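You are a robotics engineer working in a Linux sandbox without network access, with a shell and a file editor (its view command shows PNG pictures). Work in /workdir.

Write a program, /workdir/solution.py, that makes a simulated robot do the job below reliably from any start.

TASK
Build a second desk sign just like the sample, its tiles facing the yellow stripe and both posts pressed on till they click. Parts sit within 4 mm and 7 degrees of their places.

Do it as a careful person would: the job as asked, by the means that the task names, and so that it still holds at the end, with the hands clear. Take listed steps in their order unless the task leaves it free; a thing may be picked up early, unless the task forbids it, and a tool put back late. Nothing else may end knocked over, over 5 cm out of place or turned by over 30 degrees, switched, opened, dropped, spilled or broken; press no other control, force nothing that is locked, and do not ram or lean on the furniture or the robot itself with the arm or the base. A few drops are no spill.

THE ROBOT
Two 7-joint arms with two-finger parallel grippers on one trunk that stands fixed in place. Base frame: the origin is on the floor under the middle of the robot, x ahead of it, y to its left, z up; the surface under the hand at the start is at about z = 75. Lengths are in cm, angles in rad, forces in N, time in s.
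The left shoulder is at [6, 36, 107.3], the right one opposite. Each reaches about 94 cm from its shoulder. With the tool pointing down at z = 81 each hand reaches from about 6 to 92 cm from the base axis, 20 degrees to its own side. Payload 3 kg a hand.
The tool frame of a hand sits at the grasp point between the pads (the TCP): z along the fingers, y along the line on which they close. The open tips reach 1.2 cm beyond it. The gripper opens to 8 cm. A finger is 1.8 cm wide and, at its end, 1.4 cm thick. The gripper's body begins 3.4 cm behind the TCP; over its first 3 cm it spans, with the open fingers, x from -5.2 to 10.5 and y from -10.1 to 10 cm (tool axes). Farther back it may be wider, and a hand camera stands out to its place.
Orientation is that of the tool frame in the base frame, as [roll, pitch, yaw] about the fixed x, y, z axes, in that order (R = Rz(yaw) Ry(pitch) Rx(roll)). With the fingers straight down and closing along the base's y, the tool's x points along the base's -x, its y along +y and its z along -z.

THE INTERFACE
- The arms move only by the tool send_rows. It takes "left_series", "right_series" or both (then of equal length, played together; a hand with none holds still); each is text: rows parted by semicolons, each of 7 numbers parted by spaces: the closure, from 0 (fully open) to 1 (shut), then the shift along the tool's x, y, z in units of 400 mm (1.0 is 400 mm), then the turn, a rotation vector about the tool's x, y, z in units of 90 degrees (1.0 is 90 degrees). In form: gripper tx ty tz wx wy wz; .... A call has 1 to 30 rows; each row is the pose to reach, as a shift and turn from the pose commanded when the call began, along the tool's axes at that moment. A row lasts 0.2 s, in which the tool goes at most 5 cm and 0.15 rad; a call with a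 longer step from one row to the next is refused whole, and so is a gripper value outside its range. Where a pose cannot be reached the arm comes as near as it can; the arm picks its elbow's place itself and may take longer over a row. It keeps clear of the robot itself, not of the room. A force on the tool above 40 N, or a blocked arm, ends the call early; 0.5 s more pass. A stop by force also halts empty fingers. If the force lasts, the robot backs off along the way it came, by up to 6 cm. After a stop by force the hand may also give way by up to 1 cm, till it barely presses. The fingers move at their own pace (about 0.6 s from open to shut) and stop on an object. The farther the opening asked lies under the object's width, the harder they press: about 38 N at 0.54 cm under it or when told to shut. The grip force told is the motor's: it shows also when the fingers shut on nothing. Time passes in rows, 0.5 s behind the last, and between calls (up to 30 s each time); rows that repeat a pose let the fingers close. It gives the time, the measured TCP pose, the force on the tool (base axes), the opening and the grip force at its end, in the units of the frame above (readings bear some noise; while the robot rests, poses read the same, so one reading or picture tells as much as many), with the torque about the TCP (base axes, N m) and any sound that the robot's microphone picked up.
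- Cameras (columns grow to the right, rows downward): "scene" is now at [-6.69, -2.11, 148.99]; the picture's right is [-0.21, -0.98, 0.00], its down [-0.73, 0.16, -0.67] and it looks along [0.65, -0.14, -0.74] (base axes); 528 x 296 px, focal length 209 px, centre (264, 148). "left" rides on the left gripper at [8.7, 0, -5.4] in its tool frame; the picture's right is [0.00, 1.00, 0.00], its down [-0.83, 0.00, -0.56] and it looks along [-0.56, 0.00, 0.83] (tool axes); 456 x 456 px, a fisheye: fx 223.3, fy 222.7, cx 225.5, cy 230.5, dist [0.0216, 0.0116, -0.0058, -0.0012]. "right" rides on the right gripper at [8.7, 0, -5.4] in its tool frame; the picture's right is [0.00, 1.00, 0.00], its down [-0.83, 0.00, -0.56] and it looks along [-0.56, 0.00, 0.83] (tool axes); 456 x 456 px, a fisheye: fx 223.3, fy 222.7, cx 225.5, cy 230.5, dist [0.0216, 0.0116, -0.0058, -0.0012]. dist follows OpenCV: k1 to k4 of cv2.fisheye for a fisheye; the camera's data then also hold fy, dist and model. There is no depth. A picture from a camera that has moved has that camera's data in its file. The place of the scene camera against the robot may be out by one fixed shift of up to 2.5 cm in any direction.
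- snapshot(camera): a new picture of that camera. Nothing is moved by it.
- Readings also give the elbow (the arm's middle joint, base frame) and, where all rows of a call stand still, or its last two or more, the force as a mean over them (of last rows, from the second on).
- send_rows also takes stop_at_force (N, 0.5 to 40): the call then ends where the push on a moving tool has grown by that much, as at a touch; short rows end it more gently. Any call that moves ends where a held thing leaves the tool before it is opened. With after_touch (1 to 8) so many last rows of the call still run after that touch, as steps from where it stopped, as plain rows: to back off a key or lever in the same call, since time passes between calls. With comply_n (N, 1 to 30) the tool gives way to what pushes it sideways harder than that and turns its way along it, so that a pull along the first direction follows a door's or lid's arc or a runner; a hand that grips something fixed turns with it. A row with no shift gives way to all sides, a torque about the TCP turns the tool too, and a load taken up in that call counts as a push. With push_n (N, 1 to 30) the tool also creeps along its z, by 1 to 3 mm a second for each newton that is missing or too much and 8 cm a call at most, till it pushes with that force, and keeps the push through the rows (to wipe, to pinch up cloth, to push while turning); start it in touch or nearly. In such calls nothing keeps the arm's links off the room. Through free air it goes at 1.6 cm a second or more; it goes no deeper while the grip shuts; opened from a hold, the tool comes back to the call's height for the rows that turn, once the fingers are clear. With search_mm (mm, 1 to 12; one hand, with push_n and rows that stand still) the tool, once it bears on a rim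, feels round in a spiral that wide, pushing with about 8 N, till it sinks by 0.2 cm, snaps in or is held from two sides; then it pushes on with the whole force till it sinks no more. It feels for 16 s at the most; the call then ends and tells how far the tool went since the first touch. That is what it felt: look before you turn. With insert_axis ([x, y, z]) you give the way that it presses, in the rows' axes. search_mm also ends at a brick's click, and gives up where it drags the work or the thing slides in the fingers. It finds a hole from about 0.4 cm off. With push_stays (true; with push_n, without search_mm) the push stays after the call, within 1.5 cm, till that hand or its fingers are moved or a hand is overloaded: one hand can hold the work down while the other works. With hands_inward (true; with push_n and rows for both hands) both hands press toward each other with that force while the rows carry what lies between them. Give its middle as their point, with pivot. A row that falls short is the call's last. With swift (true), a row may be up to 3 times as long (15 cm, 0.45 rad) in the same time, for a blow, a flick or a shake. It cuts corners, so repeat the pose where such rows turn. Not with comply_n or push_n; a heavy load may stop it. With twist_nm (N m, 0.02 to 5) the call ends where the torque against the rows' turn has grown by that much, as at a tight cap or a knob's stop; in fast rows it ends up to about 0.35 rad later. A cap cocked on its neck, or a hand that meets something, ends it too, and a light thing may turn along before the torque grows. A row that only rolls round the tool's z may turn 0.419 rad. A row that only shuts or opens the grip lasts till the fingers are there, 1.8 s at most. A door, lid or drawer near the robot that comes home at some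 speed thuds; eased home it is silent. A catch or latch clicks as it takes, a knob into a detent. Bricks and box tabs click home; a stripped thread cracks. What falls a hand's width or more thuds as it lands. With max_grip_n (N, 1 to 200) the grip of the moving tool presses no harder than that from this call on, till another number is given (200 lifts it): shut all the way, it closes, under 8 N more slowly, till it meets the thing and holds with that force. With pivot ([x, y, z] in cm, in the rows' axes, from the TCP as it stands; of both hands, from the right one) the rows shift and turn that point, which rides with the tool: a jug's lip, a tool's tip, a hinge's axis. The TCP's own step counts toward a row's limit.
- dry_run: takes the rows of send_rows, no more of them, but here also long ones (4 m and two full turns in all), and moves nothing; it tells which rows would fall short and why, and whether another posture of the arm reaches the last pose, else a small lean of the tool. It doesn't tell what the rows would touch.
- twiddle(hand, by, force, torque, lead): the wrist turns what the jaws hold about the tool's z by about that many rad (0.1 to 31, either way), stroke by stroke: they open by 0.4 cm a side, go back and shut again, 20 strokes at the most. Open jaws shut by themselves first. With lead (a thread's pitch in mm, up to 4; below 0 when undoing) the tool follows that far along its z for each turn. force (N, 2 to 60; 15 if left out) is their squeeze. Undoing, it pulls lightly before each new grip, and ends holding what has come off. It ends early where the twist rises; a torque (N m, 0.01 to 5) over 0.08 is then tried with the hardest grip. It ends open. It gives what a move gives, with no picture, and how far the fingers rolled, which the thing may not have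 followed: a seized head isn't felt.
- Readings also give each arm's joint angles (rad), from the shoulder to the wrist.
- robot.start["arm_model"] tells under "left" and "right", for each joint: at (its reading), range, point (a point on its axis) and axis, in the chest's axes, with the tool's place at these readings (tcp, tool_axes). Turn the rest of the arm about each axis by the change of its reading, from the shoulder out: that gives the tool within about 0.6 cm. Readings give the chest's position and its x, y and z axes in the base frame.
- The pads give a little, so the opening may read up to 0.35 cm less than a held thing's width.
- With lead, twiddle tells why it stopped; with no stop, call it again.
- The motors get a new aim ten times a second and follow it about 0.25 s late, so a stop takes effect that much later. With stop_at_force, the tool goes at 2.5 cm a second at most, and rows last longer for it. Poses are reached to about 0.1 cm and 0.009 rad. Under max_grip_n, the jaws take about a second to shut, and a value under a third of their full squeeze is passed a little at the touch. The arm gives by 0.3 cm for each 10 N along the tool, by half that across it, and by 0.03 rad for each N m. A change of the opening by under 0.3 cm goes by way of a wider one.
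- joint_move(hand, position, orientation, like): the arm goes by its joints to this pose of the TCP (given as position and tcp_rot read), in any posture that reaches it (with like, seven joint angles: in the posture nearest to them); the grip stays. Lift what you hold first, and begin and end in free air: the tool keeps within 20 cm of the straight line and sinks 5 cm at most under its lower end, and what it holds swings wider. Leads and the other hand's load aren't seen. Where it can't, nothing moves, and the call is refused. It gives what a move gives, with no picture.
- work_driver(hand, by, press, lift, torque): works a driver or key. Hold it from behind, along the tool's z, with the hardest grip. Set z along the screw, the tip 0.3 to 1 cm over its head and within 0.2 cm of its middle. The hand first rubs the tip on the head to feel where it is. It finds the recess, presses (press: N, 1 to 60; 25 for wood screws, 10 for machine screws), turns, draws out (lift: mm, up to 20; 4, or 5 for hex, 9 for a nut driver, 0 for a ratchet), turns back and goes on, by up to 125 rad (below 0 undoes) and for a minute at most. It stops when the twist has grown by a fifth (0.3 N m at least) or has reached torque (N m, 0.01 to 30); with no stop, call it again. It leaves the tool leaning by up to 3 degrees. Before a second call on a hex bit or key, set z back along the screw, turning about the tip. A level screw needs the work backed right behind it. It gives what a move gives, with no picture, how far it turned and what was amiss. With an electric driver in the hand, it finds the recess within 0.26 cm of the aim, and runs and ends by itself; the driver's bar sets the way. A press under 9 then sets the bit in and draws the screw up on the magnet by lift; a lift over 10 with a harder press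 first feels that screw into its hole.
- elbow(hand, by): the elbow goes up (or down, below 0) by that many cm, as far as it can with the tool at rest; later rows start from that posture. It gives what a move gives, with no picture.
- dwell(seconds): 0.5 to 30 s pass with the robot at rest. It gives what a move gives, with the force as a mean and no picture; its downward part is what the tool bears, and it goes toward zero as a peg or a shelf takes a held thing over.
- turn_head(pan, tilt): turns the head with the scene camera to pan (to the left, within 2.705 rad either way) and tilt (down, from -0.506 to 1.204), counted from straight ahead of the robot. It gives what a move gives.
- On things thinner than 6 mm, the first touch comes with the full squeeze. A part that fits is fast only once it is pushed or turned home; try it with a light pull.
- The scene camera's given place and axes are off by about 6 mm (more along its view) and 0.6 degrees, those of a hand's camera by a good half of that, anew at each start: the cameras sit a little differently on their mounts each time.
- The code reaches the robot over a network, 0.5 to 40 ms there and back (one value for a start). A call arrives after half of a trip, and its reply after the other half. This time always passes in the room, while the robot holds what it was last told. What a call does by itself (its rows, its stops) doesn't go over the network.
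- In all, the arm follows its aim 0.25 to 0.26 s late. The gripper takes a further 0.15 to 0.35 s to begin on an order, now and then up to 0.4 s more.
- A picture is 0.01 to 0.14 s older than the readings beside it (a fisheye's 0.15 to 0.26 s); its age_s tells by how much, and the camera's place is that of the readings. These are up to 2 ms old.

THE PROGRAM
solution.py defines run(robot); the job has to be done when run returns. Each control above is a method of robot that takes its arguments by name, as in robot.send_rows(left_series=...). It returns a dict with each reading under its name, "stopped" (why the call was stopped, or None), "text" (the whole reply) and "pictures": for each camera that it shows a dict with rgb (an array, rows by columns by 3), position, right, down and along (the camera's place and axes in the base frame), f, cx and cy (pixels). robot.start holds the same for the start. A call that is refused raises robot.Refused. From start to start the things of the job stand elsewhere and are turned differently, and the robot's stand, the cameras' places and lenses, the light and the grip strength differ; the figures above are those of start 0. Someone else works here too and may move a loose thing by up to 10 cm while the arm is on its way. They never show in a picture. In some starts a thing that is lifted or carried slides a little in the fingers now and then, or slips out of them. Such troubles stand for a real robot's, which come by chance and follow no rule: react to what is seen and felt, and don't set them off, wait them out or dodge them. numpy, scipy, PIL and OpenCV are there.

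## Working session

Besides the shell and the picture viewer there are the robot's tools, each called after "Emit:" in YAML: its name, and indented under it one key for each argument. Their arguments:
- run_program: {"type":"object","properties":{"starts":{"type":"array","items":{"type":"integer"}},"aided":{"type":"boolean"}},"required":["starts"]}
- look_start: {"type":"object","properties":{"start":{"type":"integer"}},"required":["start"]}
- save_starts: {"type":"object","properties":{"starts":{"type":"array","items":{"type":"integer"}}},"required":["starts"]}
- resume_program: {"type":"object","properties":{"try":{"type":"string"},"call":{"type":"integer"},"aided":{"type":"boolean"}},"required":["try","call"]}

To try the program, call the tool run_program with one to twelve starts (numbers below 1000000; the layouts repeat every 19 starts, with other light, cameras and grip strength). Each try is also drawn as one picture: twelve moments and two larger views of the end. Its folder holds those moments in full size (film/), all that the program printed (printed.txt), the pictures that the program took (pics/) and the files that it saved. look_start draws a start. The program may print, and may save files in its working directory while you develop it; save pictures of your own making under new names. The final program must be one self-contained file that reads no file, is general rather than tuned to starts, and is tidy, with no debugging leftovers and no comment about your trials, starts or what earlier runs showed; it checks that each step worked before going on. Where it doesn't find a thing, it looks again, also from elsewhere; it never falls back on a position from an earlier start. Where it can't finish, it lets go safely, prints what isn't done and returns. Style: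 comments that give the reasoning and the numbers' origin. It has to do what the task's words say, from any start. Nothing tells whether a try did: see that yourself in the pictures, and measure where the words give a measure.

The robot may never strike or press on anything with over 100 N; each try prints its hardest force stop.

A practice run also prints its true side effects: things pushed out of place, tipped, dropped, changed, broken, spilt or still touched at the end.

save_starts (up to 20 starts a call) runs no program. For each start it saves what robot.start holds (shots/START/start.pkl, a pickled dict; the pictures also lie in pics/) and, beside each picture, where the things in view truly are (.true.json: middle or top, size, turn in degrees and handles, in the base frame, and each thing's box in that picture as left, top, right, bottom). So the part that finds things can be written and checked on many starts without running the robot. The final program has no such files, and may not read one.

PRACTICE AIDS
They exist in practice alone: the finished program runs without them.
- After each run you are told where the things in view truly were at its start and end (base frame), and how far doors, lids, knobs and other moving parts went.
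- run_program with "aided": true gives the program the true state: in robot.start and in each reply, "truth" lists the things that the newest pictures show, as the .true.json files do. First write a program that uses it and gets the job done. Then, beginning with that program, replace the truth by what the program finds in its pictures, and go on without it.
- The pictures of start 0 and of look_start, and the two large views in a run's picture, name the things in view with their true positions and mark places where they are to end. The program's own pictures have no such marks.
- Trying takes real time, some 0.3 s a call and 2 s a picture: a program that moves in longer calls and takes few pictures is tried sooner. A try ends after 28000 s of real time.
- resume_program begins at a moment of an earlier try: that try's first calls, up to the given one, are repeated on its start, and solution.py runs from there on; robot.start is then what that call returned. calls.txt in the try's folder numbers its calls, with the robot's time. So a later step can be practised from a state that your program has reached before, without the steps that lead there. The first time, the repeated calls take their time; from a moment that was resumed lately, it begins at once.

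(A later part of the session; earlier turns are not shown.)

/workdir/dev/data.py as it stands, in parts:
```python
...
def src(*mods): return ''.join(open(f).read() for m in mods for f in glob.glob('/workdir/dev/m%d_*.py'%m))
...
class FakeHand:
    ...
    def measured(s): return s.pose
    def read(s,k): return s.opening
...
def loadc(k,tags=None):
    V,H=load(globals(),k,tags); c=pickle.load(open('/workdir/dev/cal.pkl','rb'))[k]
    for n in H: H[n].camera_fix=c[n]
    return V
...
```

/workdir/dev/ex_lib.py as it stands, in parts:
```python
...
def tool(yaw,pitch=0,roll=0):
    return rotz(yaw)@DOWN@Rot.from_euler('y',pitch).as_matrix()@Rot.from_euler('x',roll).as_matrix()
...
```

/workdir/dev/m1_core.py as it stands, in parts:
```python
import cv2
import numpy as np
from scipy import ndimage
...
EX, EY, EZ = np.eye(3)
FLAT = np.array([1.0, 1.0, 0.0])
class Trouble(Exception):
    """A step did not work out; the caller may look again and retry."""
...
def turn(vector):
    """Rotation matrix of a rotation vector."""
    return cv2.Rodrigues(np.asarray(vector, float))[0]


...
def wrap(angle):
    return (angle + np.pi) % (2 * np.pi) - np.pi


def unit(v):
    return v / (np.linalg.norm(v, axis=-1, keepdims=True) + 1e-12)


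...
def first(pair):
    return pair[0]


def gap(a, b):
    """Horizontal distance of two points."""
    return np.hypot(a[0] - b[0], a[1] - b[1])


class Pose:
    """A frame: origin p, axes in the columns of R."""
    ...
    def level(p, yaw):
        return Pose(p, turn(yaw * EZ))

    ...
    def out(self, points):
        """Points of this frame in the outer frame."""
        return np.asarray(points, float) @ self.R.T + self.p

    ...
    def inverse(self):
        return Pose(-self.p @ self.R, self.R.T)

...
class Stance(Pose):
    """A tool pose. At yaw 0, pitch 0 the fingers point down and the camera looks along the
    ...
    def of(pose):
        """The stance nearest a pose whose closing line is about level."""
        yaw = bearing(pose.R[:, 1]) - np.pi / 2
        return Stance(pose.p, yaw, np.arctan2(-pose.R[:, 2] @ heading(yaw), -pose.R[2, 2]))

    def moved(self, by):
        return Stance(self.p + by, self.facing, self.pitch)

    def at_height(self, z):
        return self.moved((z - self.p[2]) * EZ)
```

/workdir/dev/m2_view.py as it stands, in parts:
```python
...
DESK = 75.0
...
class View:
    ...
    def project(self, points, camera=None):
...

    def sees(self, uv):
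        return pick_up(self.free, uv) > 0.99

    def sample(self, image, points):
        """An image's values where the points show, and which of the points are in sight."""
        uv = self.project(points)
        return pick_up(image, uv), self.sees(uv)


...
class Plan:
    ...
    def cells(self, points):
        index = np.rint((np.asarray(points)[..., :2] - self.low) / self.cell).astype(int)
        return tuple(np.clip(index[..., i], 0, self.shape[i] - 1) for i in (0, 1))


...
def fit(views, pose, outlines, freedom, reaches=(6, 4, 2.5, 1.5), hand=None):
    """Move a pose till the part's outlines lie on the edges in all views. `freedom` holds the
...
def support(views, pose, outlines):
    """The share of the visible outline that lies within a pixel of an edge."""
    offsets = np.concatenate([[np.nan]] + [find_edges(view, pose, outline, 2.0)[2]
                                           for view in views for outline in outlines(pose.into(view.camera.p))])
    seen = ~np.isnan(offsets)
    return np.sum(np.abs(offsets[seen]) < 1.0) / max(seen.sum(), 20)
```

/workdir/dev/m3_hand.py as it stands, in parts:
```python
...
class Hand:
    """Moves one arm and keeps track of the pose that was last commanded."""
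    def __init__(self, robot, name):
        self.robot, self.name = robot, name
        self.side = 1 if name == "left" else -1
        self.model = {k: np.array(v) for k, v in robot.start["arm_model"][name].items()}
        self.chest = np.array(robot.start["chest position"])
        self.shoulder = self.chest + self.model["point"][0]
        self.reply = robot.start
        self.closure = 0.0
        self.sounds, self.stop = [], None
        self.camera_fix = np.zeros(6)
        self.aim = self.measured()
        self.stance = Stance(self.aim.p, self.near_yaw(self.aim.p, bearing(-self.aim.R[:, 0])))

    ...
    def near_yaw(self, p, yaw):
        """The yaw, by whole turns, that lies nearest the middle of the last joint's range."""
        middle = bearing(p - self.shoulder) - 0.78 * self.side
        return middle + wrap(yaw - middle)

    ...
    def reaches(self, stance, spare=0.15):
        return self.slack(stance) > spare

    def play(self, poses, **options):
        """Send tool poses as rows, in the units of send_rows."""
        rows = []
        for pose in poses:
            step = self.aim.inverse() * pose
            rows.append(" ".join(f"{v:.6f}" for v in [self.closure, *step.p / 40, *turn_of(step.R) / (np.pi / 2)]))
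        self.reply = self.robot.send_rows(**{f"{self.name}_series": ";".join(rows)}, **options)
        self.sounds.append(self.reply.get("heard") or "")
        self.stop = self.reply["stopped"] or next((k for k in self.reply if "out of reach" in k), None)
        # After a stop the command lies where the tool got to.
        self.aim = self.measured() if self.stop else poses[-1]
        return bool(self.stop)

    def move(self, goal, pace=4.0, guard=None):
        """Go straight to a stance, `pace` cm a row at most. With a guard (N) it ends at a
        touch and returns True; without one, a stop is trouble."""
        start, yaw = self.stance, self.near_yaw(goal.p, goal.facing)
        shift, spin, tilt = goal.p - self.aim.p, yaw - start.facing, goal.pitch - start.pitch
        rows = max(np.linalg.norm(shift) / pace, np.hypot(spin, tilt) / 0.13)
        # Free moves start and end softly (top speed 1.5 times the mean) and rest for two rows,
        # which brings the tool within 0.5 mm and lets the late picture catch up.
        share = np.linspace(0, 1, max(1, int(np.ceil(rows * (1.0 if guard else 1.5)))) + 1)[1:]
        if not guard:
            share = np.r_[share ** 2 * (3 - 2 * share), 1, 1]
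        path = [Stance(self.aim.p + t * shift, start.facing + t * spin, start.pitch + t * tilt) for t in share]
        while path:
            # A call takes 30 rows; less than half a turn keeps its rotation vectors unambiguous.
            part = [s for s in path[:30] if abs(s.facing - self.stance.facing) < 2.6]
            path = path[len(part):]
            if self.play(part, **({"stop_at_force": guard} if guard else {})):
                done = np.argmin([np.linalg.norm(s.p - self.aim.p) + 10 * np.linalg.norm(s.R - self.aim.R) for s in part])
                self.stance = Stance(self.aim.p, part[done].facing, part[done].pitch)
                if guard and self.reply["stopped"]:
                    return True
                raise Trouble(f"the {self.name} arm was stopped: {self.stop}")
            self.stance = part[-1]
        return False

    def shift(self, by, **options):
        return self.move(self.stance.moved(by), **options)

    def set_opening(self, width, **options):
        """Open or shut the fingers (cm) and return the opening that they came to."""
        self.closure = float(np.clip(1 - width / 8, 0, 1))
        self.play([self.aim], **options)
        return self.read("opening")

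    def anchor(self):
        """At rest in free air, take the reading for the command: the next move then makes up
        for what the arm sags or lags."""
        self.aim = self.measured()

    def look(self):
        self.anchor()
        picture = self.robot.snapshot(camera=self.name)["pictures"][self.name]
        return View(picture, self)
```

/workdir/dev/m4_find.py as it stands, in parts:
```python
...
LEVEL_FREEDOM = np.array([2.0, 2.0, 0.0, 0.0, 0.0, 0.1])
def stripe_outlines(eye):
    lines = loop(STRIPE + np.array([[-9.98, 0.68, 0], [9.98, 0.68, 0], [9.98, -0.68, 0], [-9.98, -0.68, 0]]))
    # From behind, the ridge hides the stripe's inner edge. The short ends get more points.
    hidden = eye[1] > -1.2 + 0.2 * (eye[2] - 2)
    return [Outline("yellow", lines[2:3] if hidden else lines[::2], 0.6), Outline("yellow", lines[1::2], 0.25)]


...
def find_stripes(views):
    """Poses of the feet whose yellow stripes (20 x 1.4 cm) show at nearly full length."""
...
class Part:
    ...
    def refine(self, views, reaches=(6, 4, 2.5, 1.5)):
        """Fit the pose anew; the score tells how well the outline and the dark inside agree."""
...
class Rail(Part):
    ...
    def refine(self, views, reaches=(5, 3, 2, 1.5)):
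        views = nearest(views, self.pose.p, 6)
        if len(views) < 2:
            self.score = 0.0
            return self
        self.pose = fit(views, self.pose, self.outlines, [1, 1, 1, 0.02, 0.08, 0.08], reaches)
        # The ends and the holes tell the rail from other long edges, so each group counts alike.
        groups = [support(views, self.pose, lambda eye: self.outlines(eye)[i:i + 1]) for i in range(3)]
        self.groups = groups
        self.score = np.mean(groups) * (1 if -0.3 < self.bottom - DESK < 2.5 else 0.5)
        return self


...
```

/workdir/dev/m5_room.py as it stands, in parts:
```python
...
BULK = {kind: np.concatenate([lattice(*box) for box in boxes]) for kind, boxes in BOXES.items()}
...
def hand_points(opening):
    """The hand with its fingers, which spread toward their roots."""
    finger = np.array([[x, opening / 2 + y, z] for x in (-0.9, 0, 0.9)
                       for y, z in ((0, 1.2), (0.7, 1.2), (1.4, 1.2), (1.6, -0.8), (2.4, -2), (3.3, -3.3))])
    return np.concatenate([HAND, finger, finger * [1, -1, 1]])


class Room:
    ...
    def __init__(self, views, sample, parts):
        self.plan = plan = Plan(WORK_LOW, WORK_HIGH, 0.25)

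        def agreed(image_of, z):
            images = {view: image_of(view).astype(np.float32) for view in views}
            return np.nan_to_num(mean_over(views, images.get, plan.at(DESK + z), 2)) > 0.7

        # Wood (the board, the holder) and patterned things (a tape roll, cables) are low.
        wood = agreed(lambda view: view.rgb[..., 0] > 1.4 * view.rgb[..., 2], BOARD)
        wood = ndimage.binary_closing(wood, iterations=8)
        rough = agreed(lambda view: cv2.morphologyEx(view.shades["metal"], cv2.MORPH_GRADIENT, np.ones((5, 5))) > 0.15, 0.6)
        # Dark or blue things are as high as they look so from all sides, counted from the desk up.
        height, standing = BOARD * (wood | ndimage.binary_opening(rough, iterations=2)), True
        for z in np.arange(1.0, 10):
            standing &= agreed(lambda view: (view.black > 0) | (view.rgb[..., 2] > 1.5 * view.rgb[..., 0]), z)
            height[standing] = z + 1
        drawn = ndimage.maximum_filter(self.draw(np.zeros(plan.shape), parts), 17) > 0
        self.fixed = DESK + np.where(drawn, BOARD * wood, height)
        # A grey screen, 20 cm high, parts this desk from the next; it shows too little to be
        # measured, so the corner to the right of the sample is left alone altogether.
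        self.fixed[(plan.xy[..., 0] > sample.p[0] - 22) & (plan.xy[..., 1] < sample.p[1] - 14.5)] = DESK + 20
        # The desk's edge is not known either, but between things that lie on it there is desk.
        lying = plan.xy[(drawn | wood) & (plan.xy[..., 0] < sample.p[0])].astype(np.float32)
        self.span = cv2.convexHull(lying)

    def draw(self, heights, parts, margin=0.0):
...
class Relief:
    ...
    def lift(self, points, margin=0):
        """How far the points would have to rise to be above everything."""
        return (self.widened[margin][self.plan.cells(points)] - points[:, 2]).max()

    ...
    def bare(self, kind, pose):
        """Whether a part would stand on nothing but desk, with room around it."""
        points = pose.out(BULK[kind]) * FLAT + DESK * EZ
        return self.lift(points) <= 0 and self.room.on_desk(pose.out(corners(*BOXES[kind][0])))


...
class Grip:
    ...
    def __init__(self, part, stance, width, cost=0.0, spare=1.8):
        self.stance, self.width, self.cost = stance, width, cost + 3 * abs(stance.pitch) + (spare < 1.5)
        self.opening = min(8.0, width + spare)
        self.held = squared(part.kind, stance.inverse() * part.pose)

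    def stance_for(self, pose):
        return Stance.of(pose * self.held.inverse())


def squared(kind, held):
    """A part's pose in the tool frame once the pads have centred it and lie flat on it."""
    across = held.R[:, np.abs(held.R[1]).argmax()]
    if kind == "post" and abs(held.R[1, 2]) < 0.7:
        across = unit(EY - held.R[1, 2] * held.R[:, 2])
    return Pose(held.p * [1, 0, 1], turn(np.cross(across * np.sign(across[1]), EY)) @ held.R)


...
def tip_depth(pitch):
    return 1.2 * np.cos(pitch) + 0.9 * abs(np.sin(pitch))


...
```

```bash
cd /workdir/dev; python - <<'EOF'
import re
def sub(f,a,b):
    s=open(f).read(); assert s.count(a)==1,(f,a,s.count(a)); open(f,'w').write(s.replace(a,b))
sub('m1_core.py','import cv2\n','import copy\n\nimport cv2\n')
sub('m2_view.py','''    def sees(self, uv):''','''    def without(self, points):
        """The same view with a convex body, such as the hand's load, masked out."""
        shadow = np.zeros(self.free.shape, np.uint8)
        for uv in self.project(points):
            cv2.circle(shadow, tuple(np.rint(uv).astype(int).tolist()), 7, 1, -1)
        if shadow.any():
            cv2.fillConvexPoly(shadow, cv2.convexHull(cv2.findNonZero(shadow)), 1)
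        view = copy.copy(self)
        view.free = self.free * (shadow == 0)
        return view

    def sees(self, uv):''')
sub('m3_hand.py','''        self.closure = 0.0
''','''        self.closure, self.load = 0.0, None
''')
sub('m3_hand.py','''    def play(self''','''    def within_reach(self, stance):
        """The stance, drawn toward the shoulder as far as needed; None if that doesn't help."""
        inward = unit((self.shoulder - stance.p) * FLAT)
        return next((s for s in (stance.moved(d * inward) for d in np.arange(0, 30, 1.5)) if self.reaches(s)), None)

    def play(self''')
sub('m3_hand.py','''        return bool(self.stop)
''','''        if self.load and self.closure == 1 and self.read("opening") < 0.3:
            self.load = None
            raise Trouble(f"a part slipped out of the {self.name} hand")
        return bool(self.stop)
''')
sub('m3_hand.py','''    def look(self):''','''    def settle(self, goal):
        """Go to a stance and correct what is left, down to the noise of the readings."""
        for _ in range(3):
            self.move(goal)
            self.anchor()
            if np.linalg.norm(self.aim.p - goal.p) < 0.05:
                break

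    def look(self):''')
sub('m3_hand.py','''            if self.play(part, **({"stop_at_force": guard} if guard else {})):
                done = np.argmin([np.linalg.norm(s.p - self.aim.p) + 10 * np.linalg.norm(s.R - self.aim.R) for s in part])
                self.stance = Stance(self.aim.p, part[done].facing, part[done].pitch)
                if guard and self.reply["stopped"]:
                    return True
                raise Trouble(f"the {self.name} arm was stopped: {self.stop}")
            self.stance = part[-1]
''','''            self.play(part, **({"stop_at_force": guard} if guard else {}))
            if guard and self.reply["stopped"]:
                return True
            if self.stop:
                raise Trouble(f"the {self.name} arm was stopped: {self.stop}")
''')
sub('m3_hand.py','''        self.aim = self.measured() if self.stop else poses[-1]
''','''        self.aim = self.measured() if self.stop else poses[-1]
        now = Stance.of(self.aim)
        self.stance = Stance(now.p, self.stance.facing + wrap(now.facing - self.stance.facing), now.pitch)
''')
sub('m3_hand.py','''        return bool(self.stop)
''','')
sub('m4_find.py','''        self.groups = groups
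''','')
sub('m5_room.py','''        wood = ndimage.binary_closing(wood, iterations=8)
''','''        labels, count = ndimage.label(ndimage.binary_closing(wood, iterations=8))
        wood = np.zeros(plan.shape, np.uint8)
        for i in range(count):
            cv2.fillConvexPoly(wood, cv2.convexHull(cv2.findNonZero((labels == i + 1).astype(np.uint8))), 1)
        wood = wood > 0
''')
sub('m5_room.py','''        lying = plan.xy[(drawn | wood) & (plan.xy[..., 0] < sample.p[0])].astype(np.float32)
        self.span = cv2.convexHull(lying)
''','''        lying = drawn | wood & (plan.xy[..., 1] > sample.p[1])
        self.span = cv2.convexHull(plan.xy[lying].astype(np.float32))
''')
sub('m5_room.py','''        self.opening = min(8.0, width + spare)
''','''        self.kind, self.opening = part.kind, min(8.0, width + spare)
''')
EOF
cat > m6_work.py <<'EOF'


# --------------------------------------------------------------------------
# Looking at parts and handling them
# --------------------------------------------------------------------------

HIGH = DESK + 28  # above everything on the desk, the screen included


class Bench:
    """The two hands and what is known about the things on the desk."""

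    def __init__(self, robot):
        self.robot = robot
        self.hands = [Hand(robot, "left"), Hand(robot, "right")]
        self.room = self.foot = self.sample = None
        self.loose = []    # posts, tiles and the rail, as long as they lie about
        self.mounted = {}  # seat name: the part there, with its pose in the foot's frame

    def parts(self):
        return [self.sample, self.foot, *self.loose,
                *[Part(part.kind, self.foot.pose * part.pose) for part in self.mounted.values()]]

    def relief(self, without=None):
        held = [hand.load.part for hand in self.hands if hand.load]
        return self.room.relief([part for part in self.parts() if part is not without and part not in held])

    def rise_needed(self, hand, relief, stance):
        """How far a stance must be raised for the hand and its load to pass freely. An empty
        hand stays above any loose part, wherever someone may have put it."""
        points = hand_points(8 * (1 - hand.closure) if hand.load is None else hand.load.width)
        if hand.load:
            points = np.r_[points, hand.load.held.out(BULK[hand.load.part.kind])]
        points = stance.out(points)
        return max(relief.lift(points) + 1.2, DESK + (4 if hand.load else 8) - points[:, 2].min())

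    def travel(self, hand, goal):
        """Go up as far as the way requires and across, to the stance or as near above it as is
        free. The other hand makes room first."""
        for other in self.hands:
            if other is not hand:
                self.park(other)
        self.cross(hand, goal)

    def cross(self, hand, goal):
        start, relief = hand.stance, self.relief()
        spin = hand.near_yaw(goal.p, goal.facing) - start.facing
        way = [Stance(start.p + t * (goal.p - start.p), start.facing + t * spin, start.pitch + t * (goal.pitch - start.pitch))
               for t in np.linspace(0, 1, 3 + int(gap(start.p, goal.p) / 2 + 8 * abs(spin)))]
        needs = [s.p[2] + self.rise_needed(hand, relief, s) for s in way]
        stances = [start.at_height(max(*needs, start.p[2])), goal.at_height(max(*needs, goal.p[2])),
                   goal.at_height(max(needs[-1], goal.p[2]))]
        for stance in stances:
            if stance is stances[1] or abs(stance.p[2] - hand.stance.p[2]) > 0.3:
                hand.move(stance)

    def park(self, hand):
        rest = Stance([40, 45 * hand.side, HIGH + 1], 0)
        if np.linalg.norm(hand.stance.p - rest.p) > 1:
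            self.cross(hand, rest) if self.room else hand.move(rest)

    def look_from(self, hand, stances):
        views = []
        for stance in filter(None, map(hand.within_reach, stances)):
            self.travel(hand, stance)
            views.append(hand.look())
        return views

    def nearest_hand(self, point):
        return min(self.hands, key=lambda hand: gap(hand.shoulder, point))

    def inspect(self, hand, part, stance):
        """Measure a part from both sides and from above, just before it is taken."""
        if hand.load is None:
            hand.closure = 0.3
        across, over = stance.R[:, 1], Stance(stance.p * FLAT + (part.pose.p[2] + 7.5) * EZ, stance.facing, min(stance.pitch, 0))
        views = self.look_from(hand, [over.moved(d * across) for d in (-7, 7, 0)])
        if part is self.foot:
            self.locate_foot(views)
        elif part.refine(views).score < SURE[part.kind]:
            raise Trouble(f"a {part.kind} is not where it was seen")
        return views

    def locate_foot(self, views):
        """Fit the foot anew; where it has been moved, find it again."""
        def confirmed(guess):
            pose = fit(views, guess, stripe_outlines, LEVEL_FREEDOM)
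            # The long edges alone would pass a foot that was moved along itself.
            long_edges, ends = (support(views, pose, lambda eye: stripe_outlines(eye)[i:i + 1]) for i in (0, 1))
            if long_edges > 0.5 and ends > 0.35:
                self.foot.pose = pose
                return True

        if not confirmed(self.foot.pose) and not any(confirmed(pose) for pose in find_stripes(views)
                                                     if gap(pose.p, self.sample.pose.p) > 6):
            raise Trouble("the foot is not where it was seen")

    def look_at_foot(self, hand, facing, pitch=0.0):
        """Two views from the stripe's side, which between them show both of its ends."""
        places = sorted((self.foot.pose.out([x, -7.5, 12]) for x in (-4, 4)), key=lambda p: gap(p, hand.stance.p))
        views = self.look_from(hand, [Stance(p, facing, pitch) for p in places])
        load = hand.load
        self.locate_foot([view.without(view.tool.out(load.held.out(BULK[load.part.kind]))) if load else view for view in views])
        return views

    def descend(self, hand, stance, clear):
        """Lower open fingers to a stance, feeling their way over the last `clear` cm."""
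        self.travel(hand, stance)
        hand.settle(stance.moved(clear * EZ))
        if hand.move(stance, pace=0.3, guard=4):
            if hand.stance.p[2] > stance.p[2] + 0.4:
                raise Trouble("the fingers met something on their way down")
            hand.shift(0.1 * EZ)
        else:
            hand.settle(stance)

    def pick(self, move):
        hand, grip = move.hand, move.grip
        part, stance = grip.part, grip.stance
        hand.closure = 1 - grip.opening / 8
        top = part.pose.out(BULK[part.kind])[:, 2].max()
        self.descend(hand, stance, top + 0.5 + tip_depth(stance.pitch) - stance.p[2])
        grip.held = squared(part.kind, hand.measured().inverse() * part.pose)
        # The pads give, so the opening reads up to 3.5 mm under the part's width.
        if not -0.4 < hand.set_opening(0) - grip.width < 0.25:
            hand.set_opening(grip.opening)
            raise Trouble(f"the fingers did not close on the {part.kind} as they should")
        hand.load = grip
        hand.shift(1.5 * EZ, pace=0.6)

    def let_go(self, hand):
        width, hand.load = hand.load.width, None
        hand.set_opening(width + 1.0)
        hand.shift(3 * EZ, pace=1.0)

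    def put_down(self, hand, target):
        """Set the load on the desk. It may have slid, so the last 3 cm go by touch."""
        part, stance = hand.load.part, hand.load.stance_for(target)
        self.travel(hand, stance)
        hand.move(stance.moved(3 * EZ))
        hand.move(stance.moved(-0.4 * EZ), pace=0.2, guard=3)
        part.pose = target
        self.let_go(hand)

    def spots(self, part, R, relief):
        """Bare places where a part may rest with the axes R, turned any way about the vertical.
        The best lie near it, within easy reach of both hands, and apart from tall things."""
        up = R[:, np.abs(R[2]).argmax()] * np.sign(R[2, np.abs(R[2]).argmax()])
        rest = Pose(0 * EZ, turn(np.cross(up, EZ)) @ R)
        height = DESK - rest.out(BULK[part.kind])[:, 2].min()
        apart = ndimage.distance_transform_edt(relief.widened[2] < DESK + 2.5) * relief.plan.cell
        spots = []
        for yaw in np.radians(np.arange(0, 360, 30)):
            free = []
            for x, y in np.mgrid[44:74:2.5, -25:26:2.5].reshape(2, -1).T:
                pose = Pose.level([x, y, height], yaw) * rest
                if relief.bare(part.kind, pose):
                    crowded = max(0, 11 - apart[relief.plan.cells(pose.out(BULK[part.kind]))].min())
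                    free.append((gap(pose.p, (57, 3)) / 8 + gap(pose.p, part.pose.p) / 25 + crowded / 2, pose))
            spots += sorted(free, key=first)[:8]
        return sorted(spots, key=first)


# The least score of a part that is really there, seen from close by.
SURE = {"post": 0.5, "tile": 0.4, "rail": 0.5}
EOF
sed -i 's/        self.kind, self.opening = part.kind, min(8.0, width + spare)/        self.part, self.opening = part, min(8.0, width + spare)/' m5_room.py
python - <<'EOF'
exec(open('/workdir/dev/data.py').read()); exec(src(1,2,4,5))
V=loadc(3,['held','grip'])
ims=[np.clip(v.rgb*170,0,255).astype(np.uint8)[100:400,120:330] for v in V]
print([v.tag for v in V])
sel=[0,1,2,12,13,14,18,19]
import cv2
cv2.imwrite('/tmp/h.png',np.vstack([np.hstack([ims[min(i,len(ims)-1)] for i in sel[:4]]),np.hstack([ims[min(i,len(ims)-1)] for i in sel[4:]])])[...,::-1])
EOF
```

```text
['grip number two tile', 'held number two tile', 'held number two tile', 'grip number four tile', 'held number four tile', 'held number four tile', 'grip number eight tile', 'held number eight tile', 'held number eight tile', 'grip arrow tile', 'held arrow tile', 'held arrow tile', 'grip post', 'held post', 'held post', 'grip rail', 'held rail', 'held rail']
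```

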